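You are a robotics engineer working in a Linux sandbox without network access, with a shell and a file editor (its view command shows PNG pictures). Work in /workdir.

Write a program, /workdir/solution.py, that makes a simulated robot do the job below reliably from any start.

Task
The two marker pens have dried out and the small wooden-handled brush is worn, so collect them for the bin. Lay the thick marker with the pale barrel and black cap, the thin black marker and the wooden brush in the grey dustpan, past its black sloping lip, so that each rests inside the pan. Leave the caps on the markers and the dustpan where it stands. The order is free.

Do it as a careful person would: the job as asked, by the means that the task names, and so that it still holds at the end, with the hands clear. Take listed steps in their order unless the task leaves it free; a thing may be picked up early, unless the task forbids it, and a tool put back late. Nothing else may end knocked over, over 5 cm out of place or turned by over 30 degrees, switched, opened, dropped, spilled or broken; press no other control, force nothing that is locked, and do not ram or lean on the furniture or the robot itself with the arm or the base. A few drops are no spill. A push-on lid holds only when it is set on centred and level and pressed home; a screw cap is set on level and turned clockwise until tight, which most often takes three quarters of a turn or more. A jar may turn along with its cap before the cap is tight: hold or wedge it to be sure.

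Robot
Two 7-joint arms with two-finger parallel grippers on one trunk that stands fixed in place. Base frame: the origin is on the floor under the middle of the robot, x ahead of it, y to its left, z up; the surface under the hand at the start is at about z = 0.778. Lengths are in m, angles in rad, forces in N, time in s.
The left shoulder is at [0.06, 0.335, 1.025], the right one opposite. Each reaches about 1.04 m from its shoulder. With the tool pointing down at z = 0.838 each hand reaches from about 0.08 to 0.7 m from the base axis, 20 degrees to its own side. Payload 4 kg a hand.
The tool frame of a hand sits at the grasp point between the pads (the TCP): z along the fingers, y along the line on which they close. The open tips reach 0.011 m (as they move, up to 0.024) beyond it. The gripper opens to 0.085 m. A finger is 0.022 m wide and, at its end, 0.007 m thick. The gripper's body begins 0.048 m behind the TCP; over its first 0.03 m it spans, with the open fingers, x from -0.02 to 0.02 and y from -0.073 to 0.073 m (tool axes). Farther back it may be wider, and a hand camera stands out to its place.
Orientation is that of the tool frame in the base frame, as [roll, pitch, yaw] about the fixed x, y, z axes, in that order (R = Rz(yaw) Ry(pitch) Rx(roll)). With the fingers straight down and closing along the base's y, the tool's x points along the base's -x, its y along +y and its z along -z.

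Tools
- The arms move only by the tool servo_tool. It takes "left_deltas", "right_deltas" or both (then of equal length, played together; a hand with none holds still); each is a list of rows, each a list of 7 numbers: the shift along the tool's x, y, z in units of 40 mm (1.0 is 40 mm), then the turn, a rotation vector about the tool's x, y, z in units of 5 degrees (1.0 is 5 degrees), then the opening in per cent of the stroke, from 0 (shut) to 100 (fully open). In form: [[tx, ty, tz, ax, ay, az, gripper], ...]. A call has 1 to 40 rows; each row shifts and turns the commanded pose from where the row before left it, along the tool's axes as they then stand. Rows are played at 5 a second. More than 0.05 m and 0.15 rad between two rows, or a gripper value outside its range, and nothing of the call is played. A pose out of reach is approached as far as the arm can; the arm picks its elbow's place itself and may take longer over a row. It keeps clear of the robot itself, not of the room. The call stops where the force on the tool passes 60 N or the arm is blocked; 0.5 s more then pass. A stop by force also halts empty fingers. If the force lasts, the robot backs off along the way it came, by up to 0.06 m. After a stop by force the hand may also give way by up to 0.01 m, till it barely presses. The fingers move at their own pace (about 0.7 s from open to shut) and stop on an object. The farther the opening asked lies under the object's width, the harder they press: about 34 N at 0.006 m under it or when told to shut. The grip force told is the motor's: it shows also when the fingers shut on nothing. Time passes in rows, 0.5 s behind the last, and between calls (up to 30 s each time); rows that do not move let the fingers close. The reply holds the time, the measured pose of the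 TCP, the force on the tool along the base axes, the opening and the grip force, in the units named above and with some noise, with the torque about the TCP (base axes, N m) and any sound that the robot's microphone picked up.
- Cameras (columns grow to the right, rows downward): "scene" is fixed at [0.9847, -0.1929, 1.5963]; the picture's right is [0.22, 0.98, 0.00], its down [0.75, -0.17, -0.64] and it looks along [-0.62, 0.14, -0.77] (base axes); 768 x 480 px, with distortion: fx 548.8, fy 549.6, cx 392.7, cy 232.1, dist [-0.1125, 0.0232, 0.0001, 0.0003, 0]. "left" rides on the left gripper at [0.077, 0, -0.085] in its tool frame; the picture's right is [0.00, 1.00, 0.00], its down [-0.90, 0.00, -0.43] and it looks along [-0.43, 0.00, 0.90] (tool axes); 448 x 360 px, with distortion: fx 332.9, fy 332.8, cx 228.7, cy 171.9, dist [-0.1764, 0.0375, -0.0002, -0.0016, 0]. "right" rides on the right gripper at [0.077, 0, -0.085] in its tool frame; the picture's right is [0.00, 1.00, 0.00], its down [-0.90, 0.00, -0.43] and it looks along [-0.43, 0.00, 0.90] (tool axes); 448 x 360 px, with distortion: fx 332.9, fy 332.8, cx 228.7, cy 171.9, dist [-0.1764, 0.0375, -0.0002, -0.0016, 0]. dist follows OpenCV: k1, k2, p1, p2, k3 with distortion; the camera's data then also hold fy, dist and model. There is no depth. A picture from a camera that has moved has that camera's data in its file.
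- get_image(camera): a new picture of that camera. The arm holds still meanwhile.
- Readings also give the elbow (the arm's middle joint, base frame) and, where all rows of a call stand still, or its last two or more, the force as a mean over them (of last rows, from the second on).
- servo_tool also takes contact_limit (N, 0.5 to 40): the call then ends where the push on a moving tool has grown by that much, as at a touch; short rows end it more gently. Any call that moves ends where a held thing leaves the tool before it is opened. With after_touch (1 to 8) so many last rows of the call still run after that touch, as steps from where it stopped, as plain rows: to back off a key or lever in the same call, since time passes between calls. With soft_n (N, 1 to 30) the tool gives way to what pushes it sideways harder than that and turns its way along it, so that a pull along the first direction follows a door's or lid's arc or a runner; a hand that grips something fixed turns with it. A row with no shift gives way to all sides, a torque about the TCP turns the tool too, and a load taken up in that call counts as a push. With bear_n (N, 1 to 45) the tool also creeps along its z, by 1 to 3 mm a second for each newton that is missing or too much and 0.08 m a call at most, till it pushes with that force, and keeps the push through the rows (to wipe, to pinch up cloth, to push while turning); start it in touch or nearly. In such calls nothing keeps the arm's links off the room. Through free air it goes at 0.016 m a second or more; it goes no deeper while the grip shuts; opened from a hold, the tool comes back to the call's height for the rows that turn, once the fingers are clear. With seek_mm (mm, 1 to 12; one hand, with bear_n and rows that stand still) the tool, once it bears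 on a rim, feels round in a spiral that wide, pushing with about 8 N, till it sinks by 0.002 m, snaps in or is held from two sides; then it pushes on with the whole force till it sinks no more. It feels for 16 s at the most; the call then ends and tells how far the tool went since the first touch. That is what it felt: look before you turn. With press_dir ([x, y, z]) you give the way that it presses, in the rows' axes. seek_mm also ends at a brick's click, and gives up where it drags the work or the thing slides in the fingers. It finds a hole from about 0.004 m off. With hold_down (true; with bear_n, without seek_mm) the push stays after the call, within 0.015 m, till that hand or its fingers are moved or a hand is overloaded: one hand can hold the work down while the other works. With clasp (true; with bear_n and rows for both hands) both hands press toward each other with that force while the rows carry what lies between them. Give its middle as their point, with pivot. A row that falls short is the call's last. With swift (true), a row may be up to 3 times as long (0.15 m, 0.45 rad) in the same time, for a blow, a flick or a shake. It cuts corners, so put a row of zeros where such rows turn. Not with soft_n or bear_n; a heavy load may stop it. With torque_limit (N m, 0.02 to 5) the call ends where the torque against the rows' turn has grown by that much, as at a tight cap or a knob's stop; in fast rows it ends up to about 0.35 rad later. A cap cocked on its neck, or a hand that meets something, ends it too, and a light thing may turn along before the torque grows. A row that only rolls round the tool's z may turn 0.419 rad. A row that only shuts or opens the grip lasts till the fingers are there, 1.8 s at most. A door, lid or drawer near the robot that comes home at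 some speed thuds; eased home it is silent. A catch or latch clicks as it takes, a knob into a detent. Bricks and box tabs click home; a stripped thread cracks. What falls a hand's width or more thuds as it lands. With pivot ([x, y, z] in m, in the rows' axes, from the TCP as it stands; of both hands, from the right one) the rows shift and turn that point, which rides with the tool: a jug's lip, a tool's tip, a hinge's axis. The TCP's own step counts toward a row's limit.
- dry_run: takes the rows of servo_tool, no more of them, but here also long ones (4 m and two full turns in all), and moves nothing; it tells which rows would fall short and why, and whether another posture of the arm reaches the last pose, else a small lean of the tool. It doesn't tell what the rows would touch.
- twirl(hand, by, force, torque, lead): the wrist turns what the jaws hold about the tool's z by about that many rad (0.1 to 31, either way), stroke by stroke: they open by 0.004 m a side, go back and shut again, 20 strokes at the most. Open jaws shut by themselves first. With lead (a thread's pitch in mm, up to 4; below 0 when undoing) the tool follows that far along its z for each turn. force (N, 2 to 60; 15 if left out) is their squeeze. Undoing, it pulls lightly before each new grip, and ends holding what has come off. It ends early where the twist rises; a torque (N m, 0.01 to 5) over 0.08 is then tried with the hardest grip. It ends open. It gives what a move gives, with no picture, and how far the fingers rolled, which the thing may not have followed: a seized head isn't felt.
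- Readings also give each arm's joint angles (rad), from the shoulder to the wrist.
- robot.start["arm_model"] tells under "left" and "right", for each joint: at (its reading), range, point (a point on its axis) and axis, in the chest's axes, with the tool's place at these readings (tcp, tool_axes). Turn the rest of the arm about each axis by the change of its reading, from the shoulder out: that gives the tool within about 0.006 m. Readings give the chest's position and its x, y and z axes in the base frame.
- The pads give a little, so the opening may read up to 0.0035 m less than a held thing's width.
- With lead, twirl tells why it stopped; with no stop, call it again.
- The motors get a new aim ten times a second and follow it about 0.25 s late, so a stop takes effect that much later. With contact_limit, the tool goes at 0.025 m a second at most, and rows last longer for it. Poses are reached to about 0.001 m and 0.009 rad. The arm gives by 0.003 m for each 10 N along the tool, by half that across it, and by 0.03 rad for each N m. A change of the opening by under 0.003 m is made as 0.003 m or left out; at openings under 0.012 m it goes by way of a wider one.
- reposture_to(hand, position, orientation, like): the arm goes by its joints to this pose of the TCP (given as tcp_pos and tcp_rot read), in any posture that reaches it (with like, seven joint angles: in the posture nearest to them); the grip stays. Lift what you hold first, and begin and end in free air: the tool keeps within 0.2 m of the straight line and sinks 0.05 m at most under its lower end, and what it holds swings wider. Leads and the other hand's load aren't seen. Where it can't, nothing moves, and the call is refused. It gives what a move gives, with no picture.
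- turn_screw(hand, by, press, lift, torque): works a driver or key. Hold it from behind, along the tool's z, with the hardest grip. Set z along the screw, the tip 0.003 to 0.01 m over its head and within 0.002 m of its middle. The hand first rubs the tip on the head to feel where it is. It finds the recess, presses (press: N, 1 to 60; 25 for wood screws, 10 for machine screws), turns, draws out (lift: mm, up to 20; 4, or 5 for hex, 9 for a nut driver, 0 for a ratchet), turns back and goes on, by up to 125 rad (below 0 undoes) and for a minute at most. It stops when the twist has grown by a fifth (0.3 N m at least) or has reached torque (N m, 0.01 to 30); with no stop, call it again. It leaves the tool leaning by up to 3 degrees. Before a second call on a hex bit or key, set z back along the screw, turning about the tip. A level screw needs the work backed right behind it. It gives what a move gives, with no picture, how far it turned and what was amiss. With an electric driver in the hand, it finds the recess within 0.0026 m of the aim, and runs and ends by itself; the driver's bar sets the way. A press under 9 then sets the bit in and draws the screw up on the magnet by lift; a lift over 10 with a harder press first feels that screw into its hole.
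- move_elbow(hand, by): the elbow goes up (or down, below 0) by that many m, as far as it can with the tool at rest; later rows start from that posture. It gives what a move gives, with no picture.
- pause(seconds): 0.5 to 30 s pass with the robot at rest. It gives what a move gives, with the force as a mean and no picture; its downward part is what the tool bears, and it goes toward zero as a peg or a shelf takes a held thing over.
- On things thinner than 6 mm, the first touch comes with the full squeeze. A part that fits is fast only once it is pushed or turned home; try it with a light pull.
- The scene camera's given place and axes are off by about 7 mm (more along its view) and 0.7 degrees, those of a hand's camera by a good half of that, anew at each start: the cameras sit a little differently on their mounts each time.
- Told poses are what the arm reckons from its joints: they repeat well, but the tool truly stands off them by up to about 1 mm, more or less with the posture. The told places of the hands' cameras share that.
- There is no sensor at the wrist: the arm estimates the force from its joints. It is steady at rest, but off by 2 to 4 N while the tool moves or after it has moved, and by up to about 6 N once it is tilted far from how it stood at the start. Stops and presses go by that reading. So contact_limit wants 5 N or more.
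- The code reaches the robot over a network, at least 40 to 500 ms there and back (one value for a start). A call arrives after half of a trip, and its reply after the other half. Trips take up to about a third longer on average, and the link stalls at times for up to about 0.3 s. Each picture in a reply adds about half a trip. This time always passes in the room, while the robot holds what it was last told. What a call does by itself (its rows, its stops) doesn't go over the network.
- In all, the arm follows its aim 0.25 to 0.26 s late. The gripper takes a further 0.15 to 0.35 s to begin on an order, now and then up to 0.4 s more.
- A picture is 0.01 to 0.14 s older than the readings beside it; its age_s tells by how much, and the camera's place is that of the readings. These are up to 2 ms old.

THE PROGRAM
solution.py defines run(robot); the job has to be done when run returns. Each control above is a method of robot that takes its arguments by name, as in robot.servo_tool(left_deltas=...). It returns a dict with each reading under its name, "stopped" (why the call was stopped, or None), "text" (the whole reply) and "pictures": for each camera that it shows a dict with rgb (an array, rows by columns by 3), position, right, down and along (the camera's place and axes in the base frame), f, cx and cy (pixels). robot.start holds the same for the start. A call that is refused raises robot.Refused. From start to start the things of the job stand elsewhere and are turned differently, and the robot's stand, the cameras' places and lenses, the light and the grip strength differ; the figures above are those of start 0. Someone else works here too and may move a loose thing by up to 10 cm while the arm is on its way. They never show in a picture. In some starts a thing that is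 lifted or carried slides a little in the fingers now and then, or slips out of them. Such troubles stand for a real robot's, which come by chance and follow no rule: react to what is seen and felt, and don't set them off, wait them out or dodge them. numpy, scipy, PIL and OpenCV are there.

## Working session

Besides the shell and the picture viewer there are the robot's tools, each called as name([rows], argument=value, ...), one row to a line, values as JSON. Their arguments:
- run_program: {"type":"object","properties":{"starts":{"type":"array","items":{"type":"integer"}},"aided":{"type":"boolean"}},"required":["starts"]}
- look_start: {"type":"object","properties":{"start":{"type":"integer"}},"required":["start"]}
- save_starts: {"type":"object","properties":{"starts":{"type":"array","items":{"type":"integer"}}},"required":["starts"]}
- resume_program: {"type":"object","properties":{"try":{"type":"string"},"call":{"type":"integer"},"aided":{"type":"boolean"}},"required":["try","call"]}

Start 0 reads:
time_s: 0.0
left_tcp_pos: [0.4361, 0.1461, 1.0557]
left_tcp_rot: [-3.141, -0.002, -3.141]
left_force: [0.0, 0.0, 0.0]
left_moment: [0.0, 0.0, 0.0]
left_grip_width: 0.0851
left_grasp_force: 0.1
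left_joint angles: [0.068, 0.314, -0.529, 1.497, 0.159, 1.374, 2.534]
left_elbow: [0.187, 0.3281, 1.4262]
right_tcp_pos: [0.4974, -0.2176, 1.0297]
right_tcp_rot: [3.141, 0.0, -3.138]
right_force: [0.0, 0.0, 0.0]
right_moment: [0.0, 0.0, 0.0]
right_grip_width: 0.0851
right_grasp_force: 0.1
right_joint angles: [-0.304, 0.497, -0.885, 1.447, 0.386, 1.379, 2.55]
right_elbow: [0.245, -0.396, 1.397]
chest position: [0.0001, 0.0001, 1.0249]
chest axes: [[1.0, 0.0001, 0.0], [-0.0001, 1.0, 0.0], [0.0, 0.0, 1.0]]
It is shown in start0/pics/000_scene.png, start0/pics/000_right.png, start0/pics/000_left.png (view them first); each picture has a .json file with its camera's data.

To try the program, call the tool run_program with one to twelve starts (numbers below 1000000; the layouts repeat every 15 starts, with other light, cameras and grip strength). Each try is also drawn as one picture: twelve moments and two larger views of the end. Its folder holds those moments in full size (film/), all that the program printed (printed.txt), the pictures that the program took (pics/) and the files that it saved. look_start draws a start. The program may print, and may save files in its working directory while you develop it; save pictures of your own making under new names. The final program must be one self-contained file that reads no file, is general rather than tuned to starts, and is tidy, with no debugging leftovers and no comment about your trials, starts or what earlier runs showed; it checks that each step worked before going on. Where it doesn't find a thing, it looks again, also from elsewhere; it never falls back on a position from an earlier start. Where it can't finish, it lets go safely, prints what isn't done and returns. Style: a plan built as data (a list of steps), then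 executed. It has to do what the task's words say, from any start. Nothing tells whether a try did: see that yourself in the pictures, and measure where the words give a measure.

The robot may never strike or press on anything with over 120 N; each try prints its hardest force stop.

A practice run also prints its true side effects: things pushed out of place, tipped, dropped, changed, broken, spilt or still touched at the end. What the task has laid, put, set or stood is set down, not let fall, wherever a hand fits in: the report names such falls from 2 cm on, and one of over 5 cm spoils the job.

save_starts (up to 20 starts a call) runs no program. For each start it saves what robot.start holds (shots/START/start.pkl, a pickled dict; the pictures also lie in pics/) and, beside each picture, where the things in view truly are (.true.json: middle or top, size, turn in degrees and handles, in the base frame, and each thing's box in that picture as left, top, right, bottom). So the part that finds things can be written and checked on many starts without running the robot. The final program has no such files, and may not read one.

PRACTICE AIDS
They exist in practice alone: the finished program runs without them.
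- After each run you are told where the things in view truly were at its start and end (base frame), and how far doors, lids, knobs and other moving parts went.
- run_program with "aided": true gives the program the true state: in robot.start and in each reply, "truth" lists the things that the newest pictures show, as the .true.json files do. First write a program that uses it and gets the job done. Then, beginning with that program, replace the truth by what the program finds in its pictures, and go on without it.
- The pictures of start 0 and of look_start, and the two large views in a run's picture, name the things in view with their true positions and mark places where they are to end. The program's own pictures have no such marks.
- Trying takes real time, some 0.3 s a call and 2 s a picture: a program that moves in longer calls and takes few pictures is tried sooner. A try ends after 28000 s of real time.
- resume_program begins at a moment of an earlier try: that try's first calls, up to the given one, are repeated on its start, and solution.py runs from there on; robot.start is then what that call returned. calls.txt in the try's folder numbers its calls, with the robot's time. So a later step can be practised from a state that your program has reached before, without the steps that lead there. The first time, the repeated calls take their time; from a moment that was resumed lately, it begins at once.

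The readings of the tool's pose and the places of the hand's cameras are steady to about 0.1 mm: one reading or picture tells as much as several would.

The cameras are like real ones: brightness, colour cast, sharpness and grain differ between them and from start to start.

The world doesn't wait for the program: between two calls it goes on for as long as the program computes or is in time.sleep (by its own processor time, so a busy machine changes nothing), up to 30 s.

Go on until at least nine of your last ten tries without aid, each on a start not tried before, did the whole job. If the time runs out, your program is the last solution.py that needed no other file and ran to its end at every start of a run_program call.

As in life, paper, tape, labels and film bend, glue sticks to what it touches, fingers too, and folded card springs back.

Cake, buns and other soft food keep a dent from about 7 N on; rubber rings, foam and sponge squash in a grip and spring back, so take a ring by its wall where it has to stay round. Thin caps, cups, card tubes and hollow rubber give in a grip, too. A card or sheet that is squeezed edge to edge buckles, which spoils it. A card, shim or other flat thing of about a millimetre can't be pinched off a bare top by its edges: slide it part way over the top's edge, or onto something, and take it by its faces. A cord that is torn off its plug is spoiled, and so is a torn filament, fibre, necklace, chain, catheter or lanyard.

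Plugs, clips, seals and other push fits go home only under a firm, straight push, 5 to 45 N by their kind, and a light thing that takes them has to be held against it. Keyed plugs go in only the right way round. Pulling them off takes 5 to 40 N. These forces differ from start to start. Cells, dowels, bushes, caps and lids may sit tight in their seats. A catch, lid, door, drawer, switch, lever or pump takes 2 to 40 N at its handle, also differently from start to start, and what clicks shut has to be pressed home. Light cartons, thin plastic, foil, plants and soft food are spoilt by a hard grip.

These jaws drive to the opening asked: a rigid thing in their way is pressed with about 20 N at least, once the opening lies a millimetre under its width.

```bash
cd /workdir; ls -laR . | head -50; cat start0/pics/*.json; nproc; python3 -c "import cv2,scipy,numpy;print(cv2.__version__,scipy.__version__,numpy.__version__)"; pip list 2>/dev/null
```

```text
.:
total 16
drwxr-xr-x  4 agent agent 4096 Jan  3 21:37 .
drwxr-xr-x 22 root  root  4096 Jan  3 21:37 ..
drwxr-xr-x  2 agent agent 4096 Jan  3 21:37 pics
drwxr-xr-x  3 agent agent 4096 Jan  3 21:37 start0

./pics:
total 8
drwxr-xr-x 2 agent agent 4096 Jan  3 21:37 .
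drwxr-xr-x 4 agent agent 4096 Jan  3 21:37 ..

./start0:
total 12
drwxr-xr-x 3 agent agent 4096 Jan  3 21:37 .
drwxr-xr-x 4 agent agent 4096 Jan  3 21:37 ..
drwxr-xr-x 2 agent agent 4096 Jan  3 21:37 pics

./start0/pics:
total 896
drwxr-xr-x 2 agent agent   4096 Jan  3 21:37 .
drwxr-xr-x 3 agent agent   4096 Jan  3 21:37 ..
-rw-r--r-- 1 agent agent    277 Jan  1  1970 000_left.json
-rw-r--r-- 1 agent agent 200231 Jan  1  1970 000_left.png
-rw-r--r-- 1 agent agent    277 Jan  1  1970 000_right.json
-rw-r--r-- 1 agent agent 201930 Jan  1  1970 000_right.png
-rw-r--r-- 1 agent agent    276 Jan  1  1970 000_scene.json
-rw-r--r-- 1 agent agent 487651 Jan  1  1970 000_scene.png
{"position": [0.3588, 0.1463, 1.1408], "right": [0.0012, 1.0, -0.0005], "down": [0.9034, -0.0009, 0.4289], "along": [0.4289, -0.0009, -0.9034], "f": 332.9, "cx": 228.7, "cy": 171.9, "fy": 332.8, "dist": [-0.1764, 0.0375, -0.0002, -0.0016, 0], "model": "radial", "age_s": 0.039}{"position": [0.4213, -0.2185, 1.1137], "right": [-0.0026, 1.0, -0.0004], "down": [0.9031, 0.0025, 0.4294], "along": [0.4294, 0.0007, -0.9031], "f": 332.9, "cx": 228.7, "cy": 171.9, "fy": 332.8, "dist": [-0.1764, 0.0375, -0.0002, -0.0016, 0], "model": "radial", "age_s": 0.048}{"position": [0.9847, -0.1929, 1.5963], "right": [0.2172, 0.9761, 0.0], "down": [0.7509, -0.1671, -0.6389], "along": [-0.6237, 0.1388, -0.7693], "f": 548.8, "cx": 392.7, "cy": 232.1, "fy": 549.6, "dist": [-0.1125, 0.0232, 0.0001, 0.0003, 0], "model": "radial", "age_s": 0.124}2
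4.12.0 1.16.1 2.3.5
```

View /workdir/start0/pics/000_scene.png

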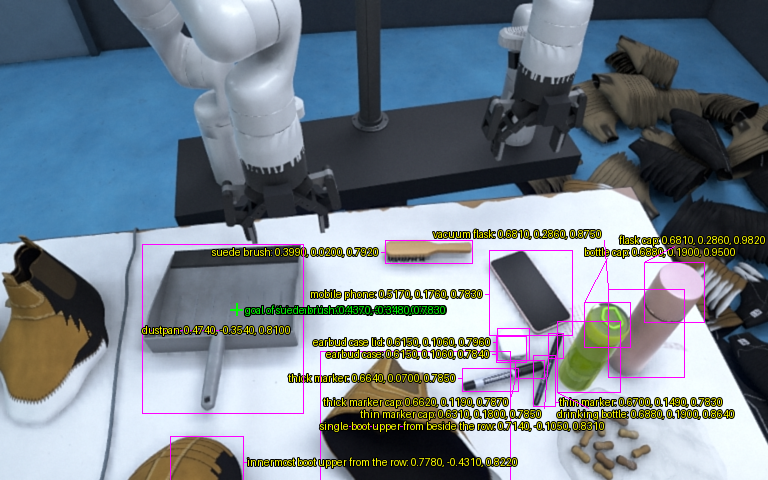

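View /workdir/start0/pics/000_right.png

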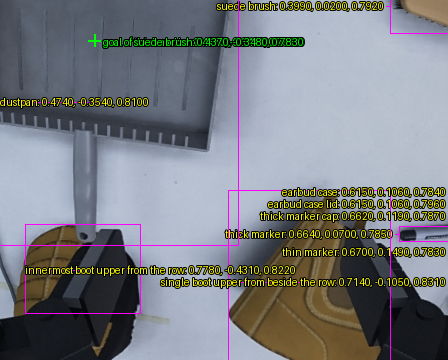

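View /workdir/start0/pics/000_left.png

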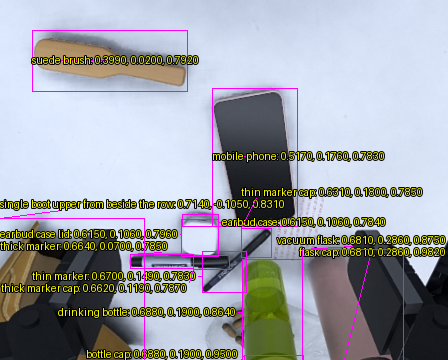

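save_starts(starts=[0,1,2,3,4,5,6,7,8,9,10,11,12,13,14,15,16,17,18,19])

```text
shots/0: start.pkl, pics/000_scene.true.json, pics/000_right.true.json, pics/000_left.true.json
shots/1: start.pkl, pics/000_scene.true.json, pics/000_right.true.json, pics/000_left.true.json
shots/2: start.pkl, pics/000_scene.true.json, pics/000_right.true.json, pics/000_left.true.json
shots/3: start.pkl, pics/000_scene.true.json, pics/000_right.true.json, pics/000_left.true.json
shots/4: start.pkl, pics/000_scene.true.json, pics/000_right.true.json, pics/000_left.true.json
shots/5: start.pkl, pics/000_scene.true.json, pics/000_right.true.json, pics/000_left.true.json
shots/6: start.pkl, pics/000_scene.true.json, pics/000_right.true.json, pics/000_left.true.json
shots/7: start.pkl, pics/000_scene.true.json, pics/000_right.true.json, pics/000_left.true.json
shots/8: start.pkl, pics/000_scene.true.json, pics/000_right.true.json, pics/000_left.true.json
shots/9: start.pkl, pics/000_scene.true.json, pics/000_right.true.json, pics/000_left.true.json
shots/10: start.pkl, pics/000_scene.true.json, pics/000_right.true.json, pics/000_left.true.json
shots/11: start.pkl, pics/000_scene.true.json, pics/000_right.true.json, pics/000_left.true.json
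shots/12: start.pkl, pics/000_scene.true.json, pics/000_right.true.json, pics/000_left.true.json
shots/13: start.pkl, pics/000_scene.true.json, pics/000_right.true.json, pics/000_left.true.json
shots/14: start.pkl, pics/000_scene.true.json, pics/000_right.true.json, pics/000_left.true.json
shots/15: start.pkl, pics/000_scene.true.json, pics/000_right.true.json, pics/000_left.true.json
shots/16: start.pkl, pics/000_scene.true.json, pics/000_right.true.json, pics/000_left.true.json
shots/17: start.pkl, pics/000_scene.true.json, pics/000_right.true.json, pics/000_left.true.json
shots/18: start.pkl, pics/000_scene.true.json, pics/000_right.true.json, pics/000_left.true.json
shots/19: start.pkl, pics/000_scene.true.json, pics/000_right.true.json, pics/000_left.true.json
```

View /workdir/v/m0.png

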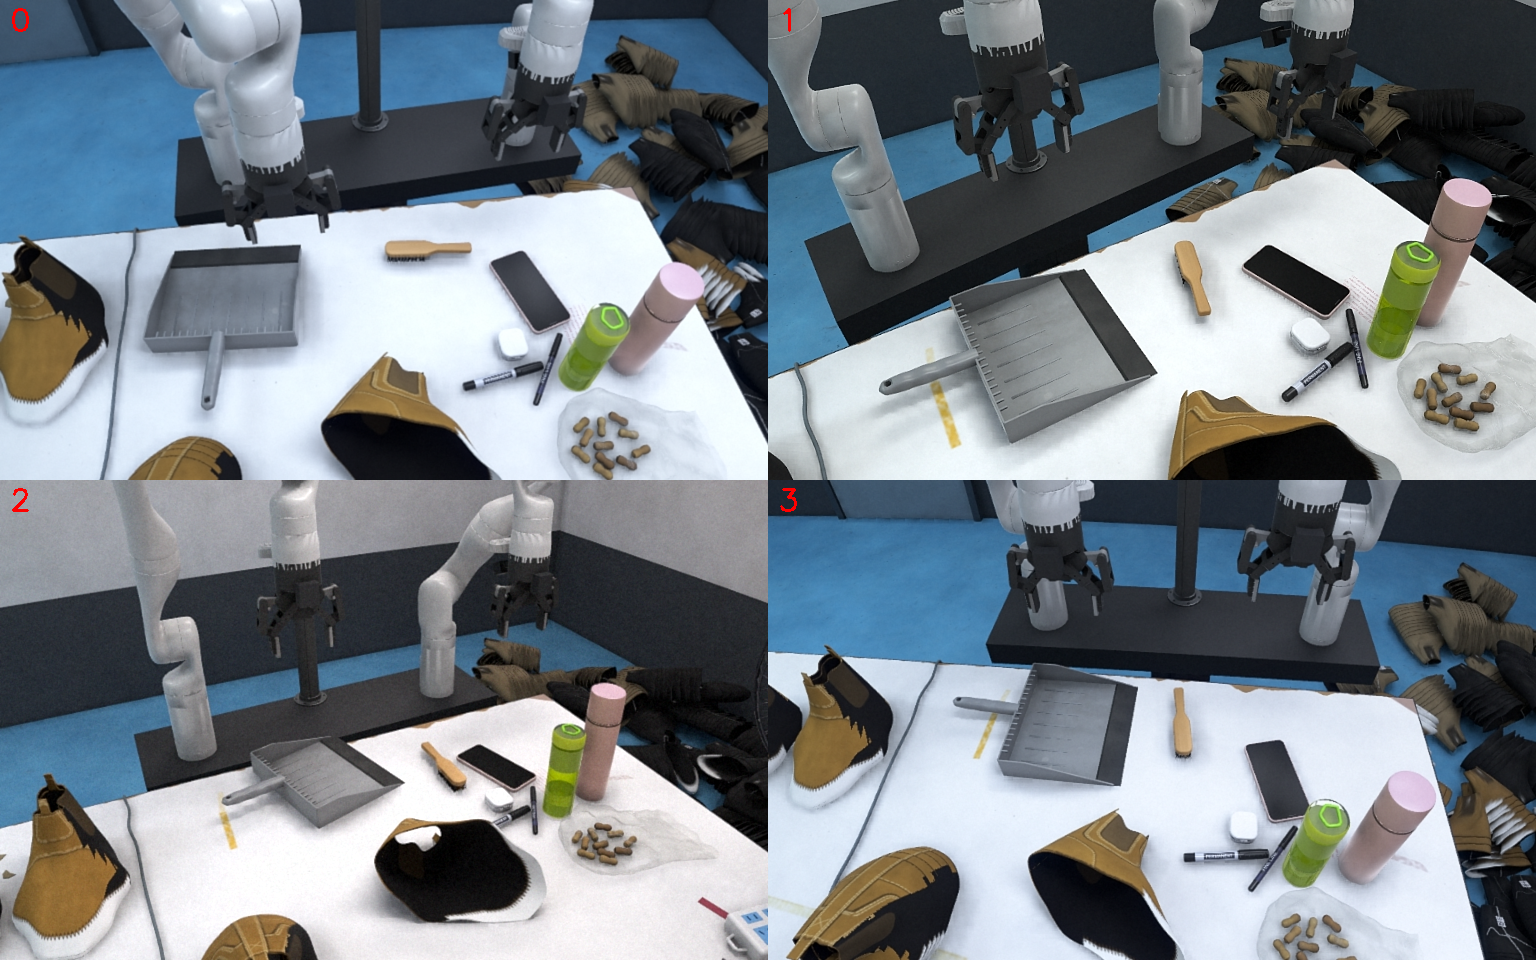

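View /workdir/v/m1.png

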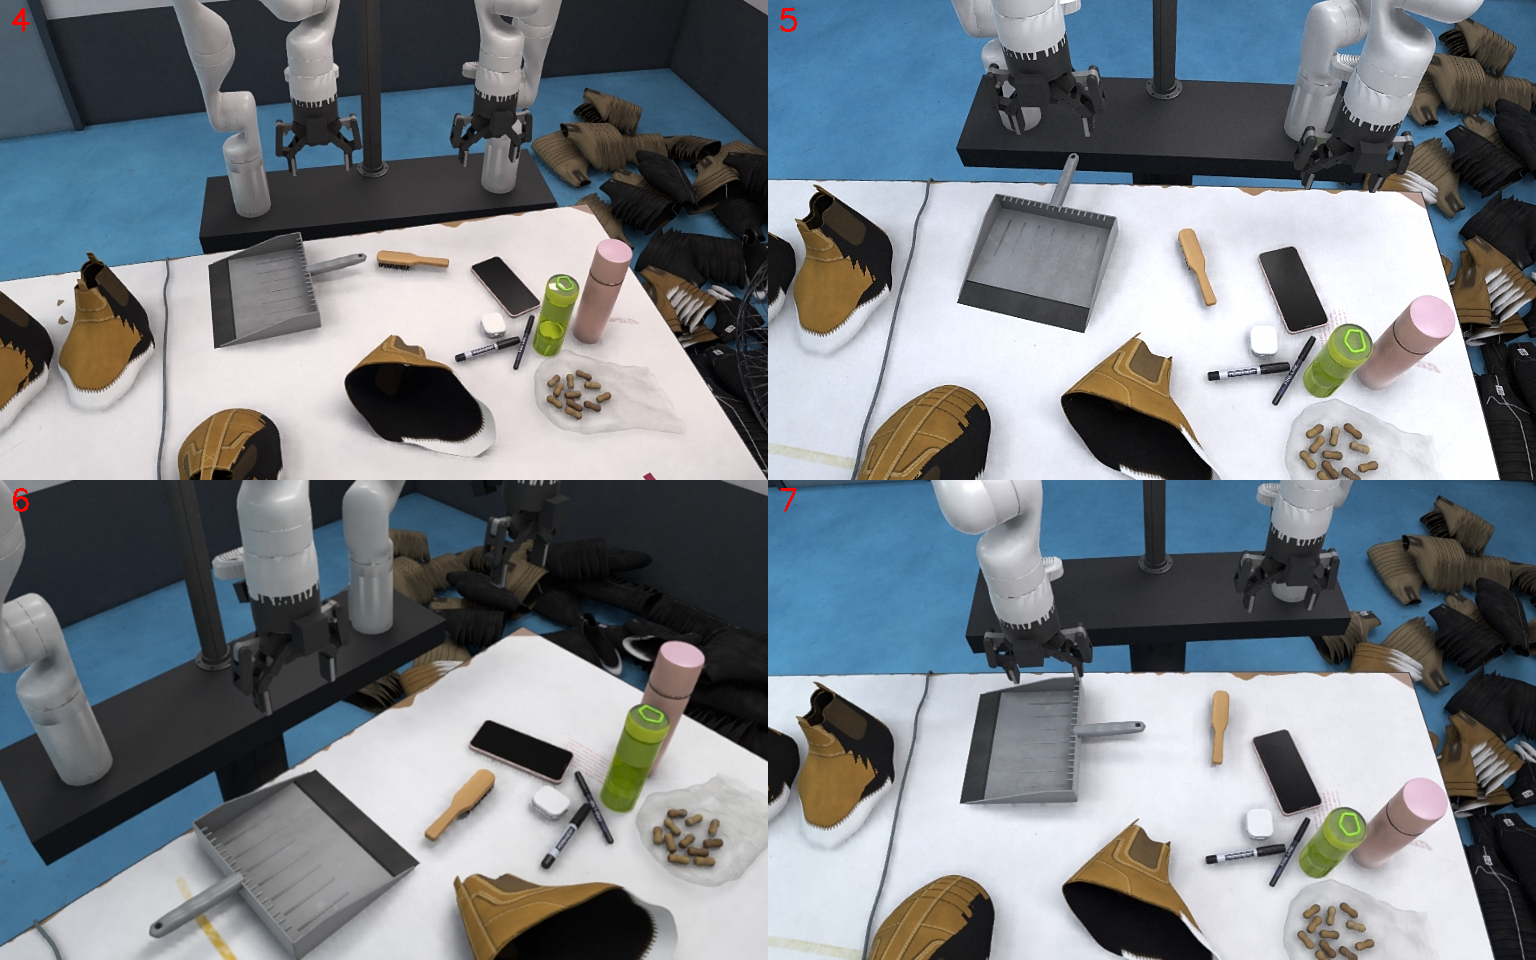

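View /workdir/v/m2.png

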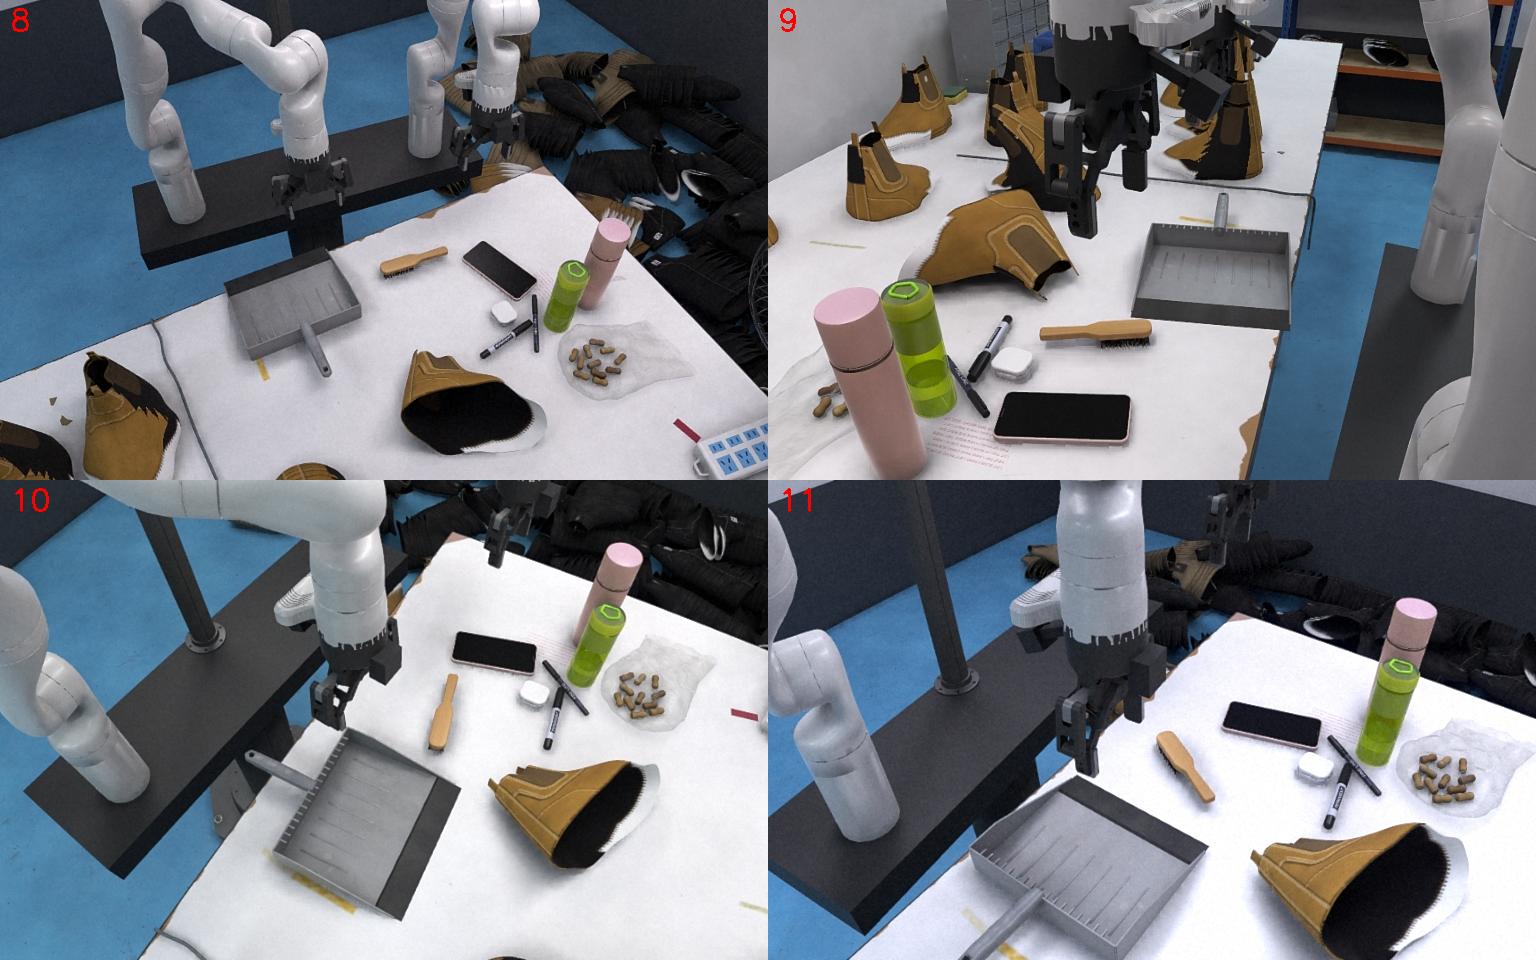

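View /workdir/v/m3.png

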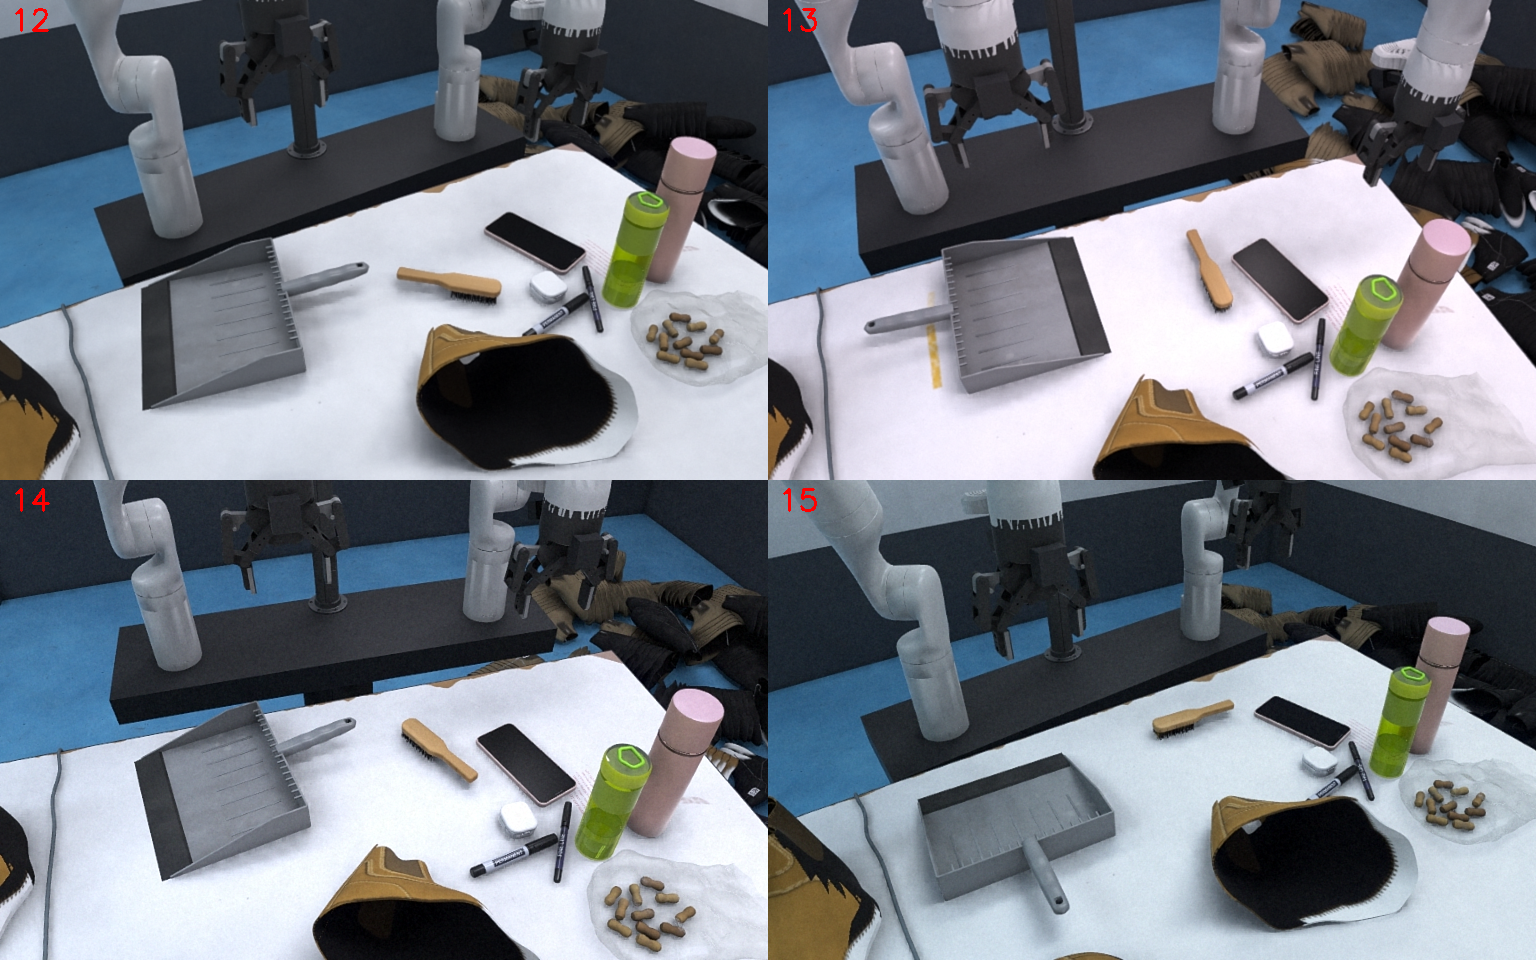

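```bash
cd /workdir; grep -E "^---|dustpan_top|suede|thin marker  " v/truth.txt | sed -e 's/\[0.143, 0.202\]//; s/\[0.16, 0.032, 0.028\]//; s/\[0.01, 0.01, 0.129\]//; s/None//g' | tr -s ' ' | tr -d '\n' | sed 's/---/\n/g' | tail -12
cat > solution.py <<'E'
import numpy as np, pickle
from scipy.spatial.transform import Rotation as Rot
def run(robot):
    st=[robot.start]; log=[]
    def pose(h): return np.array(st[0][h+'_tcp_pos']), Rot.from_euler('xyz',st[0][h+'_tcp_rot']).as_matrix()
    def down(yaw): return Rot.from_euler('z',yaw).as_matrix()@np.diag([-1.,1,-1])
    def move(h,p,R,g,step=.03,**kw):
        p0,R0=pose(h); rv=Rot.from_matrix(R0.T@R).as_rotvec(); d=np.array(p)-p0
        n=int(max(1,np.ceil(np.linalg.norm(d)/step),np.ceil(np.linalg.norm(rv)/.12))); rows=[]
        for i in range(n):
            Ri=R0@Rot.from_rotvec(rv*i/n).as_matrix()
            rows.append([*(Ri.T@d/n/.04),*np.degrees(rv/n)/5,g])
        r=robot.servo_tool(**{h+'_deltas':np.array(rows).tolist()},**kw); st[0]=r
        print(r['time_s'],r['stopped'],r[h+'_tcp_pos'],r[h+'_tcp_rot'],r[h+'_joint angles'],r[h+'_force'],r[h+'_grip_width'],list(r['pictures']))
        return r
    def shot(c,tag):
        r=robot.get_image(camera=c); log.append((tag,c,r)); return r
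    p,R=pose('left'); P=[.5,.16,.98]
    r=move('left',P,down(0),100); print(r['text']); print(r.keys())
    r=shot('scene','y0g100'); print(r['text']); print(r.keys()); shot('left','y0g100')
    r=robot.dry_run(left_deltas=[[0,0,0,0,0,9,100],[0,0,0,0,0,9,100]]); print({k:v for k,v in r.items()})
    r=robot.dry_run(left_deltas=[[0,0,0,0,0,-9,100],[0,0,0,0,0,-9,100]]); print({k:v for k,v in r.items()})
    r=robot.dry_run(left_deltas=[[-5,0,0,0,0,0,100],[-5,0,0,0,0,0,100]]); print({k:v for k,v in r.items()})
    for g in (30,0):
        move('left',P,down(0),g); shot('scene',f'y0g{g}'); shot('left',f'y0g{g}')
    for y in (45,90,135,180,225,270):
        for g in ((100,60,30,0) if y==90 else (30,)):
            move('left',P,down(np.radians(y)),g); shot('scene',f'y{y}g{g}'); shot('left',f'y{y}g{g}')
    pickle.dump(log,open('log.pkl','wb'))
E
```

```text
 8 dustpan_top [0.479, -0.154, 0.79] -175.0  suede brush [0.466, 0.128, 0.799] -91.0 0 [0.785, 0.813] thin marker [0.706, 0.303, 0.79] -116.0 90 [0.783, 0.797]
 9 dustpan_top [0.419, -0.158, 0.786] 106.0  suede brush [0.517, 0.077, 0.795] -150.0 0 [0.781, 0.809] thin marker [0.637, 0.229, 0.786] -116.0 90 [0.779, 0.793]
 10 dustpan_top [0.47, -0.156, 0.792] 9.0  suede brush [0.484, 0.09, 0.801] -70.0 0 [0.787, 0.815] thin marker [0.647, 0.271, 0.792] -117.0 90 [0.786, 0.799]
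 11 dustpan_top [0.419, -0.268, 0.781] 84.0  suede brush [0.463, -0.042, 0.79] 144.0 0 [0.776, 0.804] thin marker [0.699, 0.099, 0.782] -129.0 90 [0.775, 0.789]
 12 dustpan_top [0.402, -0.342, 0.785] -104.0  suede brush [0.518, -0.039, 0.794] 43.0 0 [0.78, 0.808] thin marker [0.658, 0.131, 0.785] -126.0 90 [0.778, 0.792]
 13 dustpan_top [0.402, -0.227, 0.777] 88.0  suede brush [0.444, 0.095, 0.786] -3.0 0 [0.772, 0.8] thin marker [0.652, 0.184, 0.777] -124.0 90 [0.77, 0.784]
 14 dustpan_top [0.466, -0.241, 0.779] -79.0  suede brush [0.489, 0.081, 0.788] -155.0 0 [0.774, 0.802] thin marker [0.693, 0.199, 0.779] -122.0 90 [0.773, 0.786]
 15 dustpan_top [0.437, -0.348, 0.792] 172.0  suede brush [0.399, 0.02, 0.801] -101.0 0 [0.787, 0.815] thin marker [0.67, 0.149, 0.792] -128.0 90 [0.785, 0.799]
 16 dustpan_top [0.439, -0.233, 0.79] 84.0  suede brush [0.473, 0.03, 0.799] 154.0 0 [0.785, 0.813] thin marker [0.719, 0.133, 0.79] -129.0 90 [0.784, 0.797]
 17 dustpan_top [0.37, -0.137, 0.779] 104.0  suede brush [0.456, 0.108, 0.788] -2.0 0 [0.774, 0.802] thin marker [0.655, 0.193, 0.78] -125.0 90 [0.773, 0.787]
 18 dustpan_top [0.422, -0.218, 0.788] 89.0  suede brush [0.403, 0.012, 0.796] 7.0 0 [0.782, 0.81] thin marker [0.668, 0.172, 0.788] -124.0 90 [0.781, 0.795]
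 19 dustpan_top [0.413, -0.273, 0.778] -83.0  suede brush [0.382, 0.036, 0.787] -107.0 0 [0.773, 0.801] thin marker [0.63, 0.215, 0.779] -120.0 90 [0.772, 0.786]
```

run_program(starts=[9], aided=true)

```text
start 9: the program ran to its end; ended at 30 s after 39 calls; force stops 0; side effects: none; picture: runs/002_start9/film.png
truly, at the start (base frame, m): thick marker middle [0.648, 0.151, 0.788], turned 14.0 degrees; dustpan top [0.419, -0.158, 0.786], turned 106.0 degrees; thin marker middle [0.637, 0.229, 0.786], turned -116.0 degrees; suede brush middle [0.517, 0.077, 0.795], turned -150.0 degrees; dustpan middle [0.43, -0.194, 0.813], turned 106.0 degrees; flask cap middle [0.62, 0.365, 0.985], turned -83.0 degrees; bottle cap middle [0.647, 0.273, 0.953], turned -83.0 degrees; mobile phone middle [0.482, 0.224, 0.786], turned -67.0 degrees; vacuum flask middle [0.62, 0.365, 0.878], turned -83.0 degrees; drinking bottle middle [0.647, 0.273, 0.867], turned -83.0 degrees; earbud case lid middle [0.592, 0.176, 0.799], turned to -0.0 degrees (shut 0.0, open 105.0); thin marker cap middle [0.592, 0.252, 0.788], turned -116.0 degrees; single boot upper from beside the row middle [0.733, -0.011, 0.834]; earbud case middle [0.592, 0.176, 0.787], turned -83.0 degrees; thick marker cap middle [0.635, 0.198, 0.79], turned 14.0 degrees
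truly, at the end (base frame, m): thick marker middle [0.648, 0.151, 0.788], turned 14.0 degrees; dustpan top [0.419, -0.158, 0.786], turned 106.0 degrees; thin marker middle [0.637, 0.229, 0.786], turned -116.0 degrees; suede brush middle [0.517, 0.077, 0.795], turned -150.0 degrees; bottle cap middle [0.647, 0.273, 0.953], turned -83.0 degrees; earbud case lid middle [0.592, 0.176, 0.799], turned to -0.0 degrees (shut 0.0, open 105.0); mobile phone middle [0.482, 0.224, 0.786], turned -67.0 degrees; earbud case middle [0.592, 0.176, 0.787], turned -83.0 degrees; drinking bottle middle [0.647, 0.273, 0.867], turned -83.0 degrees; thin marker cap middle [0.592, 0.252, 0.788], turned -116.0 degrees; thick marker cap middle [0.635, 0.198, 0.79], turned 14.0 degrees; flask cap middle [0.62, 0.365, 0.985], turned -83.0 degrees; vacuum flask middle [0.62, 0.365, 0.878], turned -83.0 degrees; dustpan middle [0.43, -0.194, 0.813], turned 106.0 degrees; peanut middle [0.73, 0.264, 0.787], turned -53.0 degrees; single boot upper from beside the row middle [0.733, -0.011, 0.834]
truly, parts that move: earbud case lid turns from 0 (shut) to 105 (open) degrees: -0 at the start, -0 to -0 on the way, -0 at the end
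 0.012, 0.047], 'yaw': -116.0, 'tilt': 90, 'foot_top_z': [0.779, 0.797]}, {'name': 'thick marker cap', 'centre': [0.635, 0.198, 0.79], 'size': [0.019, 0.017, 0.047], 'yaw': 14.0, 'tilt': 90, 'foot_top_z': [0.778, 0.802]}, {'name': 'flask cap', 'centre': [0.62, 0.365, 0.985], 'size': [0.063, 0.063, 0.055], 'yaw': -83.0, 'tilt': 0, 'foot_top_z': [0.958, 1.013]}, {'name': 'vacuum flask', 'centre': [0.62, 0.365, 0.878], 'size': [0.063, 0.063, 0.194], 'yaw': -83.0, 'tilt': 0, 'foot_top_z': [0.781, 0.975]}, {'name': 'dustpan', 'centre': [0.43, -0.194, 0.813], 'size': [0.343, 0.245, 0.064], 'yaw': 106.0, 'tilt': 0, 'foot_top_z': [0.781, 0.844], 'handles': [[0.462, -0.309, 0.83]]}, {'name': 'peanut', 'centre': [0.73, 0.264, 0.787], 'size': [0.032, 0.014, 0.013], 'yaw': -53.0, 'tilt': 0, 'foot_top_z': [0.781, 0.794]}, {'name': 'single boot upper from beside the row', 'centre': [0.733, -0.011, 0.834], 'corners': [[0.858, 0.117, 0.804], [0.846, 0.125, 0.832], [0.613, -0.034, 0.806], [0.763, -0.119, 0.856]], 'top_z': 0.928}], 'pictures': {}}
4.9 None [0.4995, 0.1599, 0.9811] [-3.136, 0.003, 3.14] [0.126, 0.466, -0.363, 1.503, 0.169, 1.199, 2.627] [0.0, 0.4, -0.9] 0.0252 []
7.1 None [0.5005, 0.1602, 0.9793] [3.138, 0.0, -3.135] [0.134, 0.473, -0.36, 1.496, 0.175, 1.206, 2.615] [-0.5, -0.1, -0.2] 0.0 []
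9.8 None [0.5, 0.1607, 0.9797] [3.138, 0.0, -2.36] [0.237, 0.454, -0.194, 1.499, 0.091, 1.201, 1.915] [0.8, -0.8, -0.2] 0.0259 []
12.5 None [0.4996, 0.1596, 0.98] [-3.14, -0.005, -1.571] [0.365, 0.438, 0.002, 1.511, -0.007, 1.189, 1.21] [0.1, -0.7, -1.0] 0.0852 []
14.5 None [0.5005, 0.16, 0.9799] [3.138, 0.002, -1.572] [0.368, 0.445, 0.003, 1.501, 0.0, 1.199, 1.208] [-0.1, -0.7, -1.3] 0.0511 []
16.6 None [0.4997, 0.1602, 0.9797] [-3.138, 0.0, -1.572] [0.368, 0.436, 0.002, 1.515, 0.0, 1.187, 1.206] [-0.3, -0.8, -1.3] 0.0252 []
18.6 None [0.5, 0.1599, 0.9802] [-3.137, 0.0, -1.572] [0.368, 0.436, 0.002, 1.513, 0.0, 1.187, 1.206] [0.0, -0.5, -1.6] 0.0 []
21.3 None [0.4999, 0.1597, 0.9806] [3.134, 0.0, -0.776] [0.473, 0.442, 0.164, 1.508, -0.082, 1.201, 0.483] [-1.3, 0.1, 1.2] 0.0259 []
24.1 None [0.5, 0.1594, 0.98] [3.141, 0.0, -0.005] [0.585, 0.447, 0.328, 1.517, -0.15, 1.203, -0.227] [-2.4, 0.6, 1.2] 0.0259 []
26.8 None [0.4998, 0.16, 0.9792] [-3.14, 0.0, 0.787] [0.717, 0.469, 0.538, 1.522, -0.25, 1.22, -0.929] [-1.2, 0.4, -0.7] 0.0259 []
29.5 None [0.4993, 0.1606, 0.9805] [3.14, 0.002, 1.573] [0.827, 0.494, 0.717, 1.532, -0.337, 1.239, -1.634] [-1.0, -0.7, 1.6] 0.0259 []
```

```bash
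cd /workdir; ls runs runs/002_start9; cut -c1-600 runs/002_start9/printed.txt | sed -n 1,45p | grep -v "^right_\|^chest"; python3 -c "
import pickle,numpy as np,cv2
L=pickle.load(open('runs/002_start9/log.pkl','rb'))
ims=[]
for tag,c,r in L:
    if c=='scene' and tag in('y0g30','y90g100','y90g30','y135g30','y180g30','y270g30'):
        im=r['pictures'][c]['rgb'][:260,150:480,::-1].copy(); im=cv2.resize(im,None,fx=1.6,fy=1.6); cv2.putText(im,tag,(10,30),0,1,(0,0,255),2); ims.append(im)
cv2.imwrite('v/a.png',np.vstack([np.hstack(ims[:3]),np.hstack(ims[3:])]))
ims=[]
for tag,c,r in L:
    if c=='left' and tag in('y0g30','y0g100','y0g0','y90g60','y135g30','y270g30'):
        im=r['pictures'][c]['rgb'][:,:,::-1].copy(); cv2.putText(im,tag,(10,30),0,1,(0,0,255),2); ims.append(im)
cv2.imwrite('v/b.png',np.vstack([np.hstack(ims[:3]),np.hstack(ims[3:])]))
"
```

```text
runs:
002_start9

runs/002_start9:
calls.txt
film
film.png
log.pkl
pics
printed.txt
solution.py
2.2 None [0.4999, 0.1598, 0.9793] [3.138, -0.002, 3.14] [0.133, 0.471, -0.361, 1.497, 0.175, 1.206, 2.623] [-1.2, 0.2, 0.7] 0.0852 []
time_s: 2.2
left_tcp_pos: [0.4999, 0.1598, 0.9793]
left_tcp_rot: [3.138, -0.002, 3.14]
left_force: [-1.2, 0.2, 0.7]
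left_moment: [0.01, -0.07, 0.22]
left_grip_width: 0.0852
left_grasp_force: 0.0
left_joint angles: [0.133, 0.471, -0.361, 1.497, 0.175, 1.206, 2.623]
left_elbow: [0.2478, 0.3111, 1.4011]
left joints allow a turn about the tool's z of: [1.222, -6.283]
dict_keys(['stopped', 'text', 'time_s', 'left_tcp_pos', 'left_tcp_rot', 'left_force', 'left_moment', 'left_grip_width', 'left_grasp_force', 'left_joint angles', 'left_elbow', 'right_tcp_pos', 'right_tcp_rot', 'right_force', 'right_moment', 'right_grip_width', 'right_grasp_force', 'right_joint angles', 'right_elbow', "left joints allow a turn about the tool's z of", 'chest position', 'chest axes', 'truth', 'pictures'])
taken
dict_keys(['stopped', 'text', 'taken', 'truth', 'pictures'])
{'stopped': None, 'text': 'left hand would fall short: row 2 (row 2: joint 6, 7 at its end (1 is at the shoulder); short by 0.001 m and 0.262 rad; another posture of the arm reaches the last pose)', 'left hand would fall short': 'row 2 (row 2: joint 6, 7 at its end (1 is at the shoulder); short by 0.001 m and 0.262 rad; another posture of the arm reaches the last pose)', 'truth': [{'name': 'thick marker', 'centre': [0.648, 0.151, 0.788], 'size': [0.014, 0.014, 0.127], 'yaw': 14.0, 'tilt': 90, 'foot_top_z': [0.779, 0.798]}, {'name': 'dustpan', 'top': [0.419, -0.158, 0.786], 'size': [0.143, 0.20
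{'stopped': None, 'text': 'every row is in reach', 'every row is in reach': '', 'truth': [{'name': 'thick marker', 'centre': [0.648, 0.151, 0.788], 'size': [0.014, 0.014, 0.127], 'yaw': 14.0, 'tilt': 90, 'foot_top_z': [0.779, 0.798]}, {'name': 'dustpan', 'top': [0.419, -0.158, 0.786], 'size': [0.143, 0.202], 'yaw': 106.0}, {'name': 'thin marker', 'centre': [0.637, 0.229, 0.786], 'size': [0.01, 0.01, 0.129], 'yaw': -116.0, 'tilt': 90, 'foot_top_z': [0.779, 0.793]}, {'name': 'suede brush', 'centre': [0.517, 0.077, 0.795], 'size': [0.16, 0.032, 0.028], 'yaw': -150.0, 'tilt': 0, 'foot_top_z': [0.7
{'stopped': None, 'text': 'left hand would fall short: row 2 (row 2: joint 4 at its end (1 is at the shoulder); short by 0.174 m and 0.0 rad; no clear posture reaches the last pose from here)', 'left hand would fall short': 'row 2 (row 2: joint 4 at its end (1 is at the shoulder); short by 0.174 m and 0.0 rad; no clear posture reaches the last pose from here)', 'truth': [{'name': 'thick marker', 'centre': [0.648, 0.151, 0.788], 'size': [0.014, 0.014, 0.127], 'yaw': 14.0, 'tilt': 90, 'foot_top_z': [0.779, 0.798]}, {'name': 'dustpan', 'top': [0.419, -0.158, 0.786], 'size': [0.143, 0.202], 'yaw':
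4.9 None [0.4995, 0.1599, 0.9811] [-3.136, 0.003, 3.14] [0.126, 0.466, -0.363, 1.503, 0.169, 1.199, 2.627] [0.0, 0.4, -0.9] 0.0252 []
7.1 None [0.5005, 0.1602, 0.9793] [3.138, 0.0, -3.135] [0.134, 0.473, -0.36, 1.496, 0.175, 1.206, 2.615] [-0.5, -0.1, -0.2] 0.0 []
9.8 None [0.5, 0.1607, 0.9797] [3.138, 0.0, -2.36] [0.237, 0.454, -0.194, 1.499, 0.091, 1.201, 1.915] [0.8, -0.8, -0.2] 0.0259 []
12.5 None [0.4996, 0.1596, 0.98] [-3.14, -0.005, -1.571] [0.365, 0.438, 0.002, 1.511, -0.007, 1.189, 1.21] [0.1, -0.7, -1.0] 0.0852 []
14.5 None [0.5005, 0.16, 0.9799] [3.138, 0.002, -1.572] [0.368, 0.445, 0.003, 1.501, 0.0, 1.199, 1.208] [-0.1, -0.7, -1.3] 0.0511 []
16.6 None [0.4997, 0.1602, 0.9797] [-3.138, 0.0, -1.572] [0.368, 0.436, 0.002, 1.515, 0.0, 1.187, 1.206] [-0.3, -0.8, -1.3] 0.0252 []
18.6 None [0.5, 0.1599, 0.9802] [-3.137, 0.0, -1.572] [0.368, 0.436, 0.002, 1.513, 0.0, 1.187, 1.206] [0.0, -0.5, -1.6] 0.0 []
21.3 None [0.4999, 0.1597, 0.9806] [3.134, 0.0, -0.776] [0.473, 0.442, 0.164, 1.508, -0.082, 1.201, 0.483] [-1.3, 0.1, 1.2] 0.0259 []
24.1 None [0.5, 0.1594, 0.98] [3.141, 0.0, -0.005] [0.585, 0.447, 0.328, 1.517, -0.15, 1.203, -0.227] [-2.4, 0.6, 1.2] 0.0259 []
26.8 None [0.4998, 0.16, 0.9792] [-3.14, 0.0, 0.787] [0.717, 0.469, 0.538, 1.522, -0.25, 1.22, -0.929] [-1.2, 0.4, -0.7] 0.0259 []
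29.5 None [0.4993, 0.1606, 0.9805] [3.14, 0.002, 1.573] [0.827, 0.494, 0.717, 1.532, -0.337, 1.239, -1.634] [-1.0, -0.7, 1.6] 0.0259 []
```

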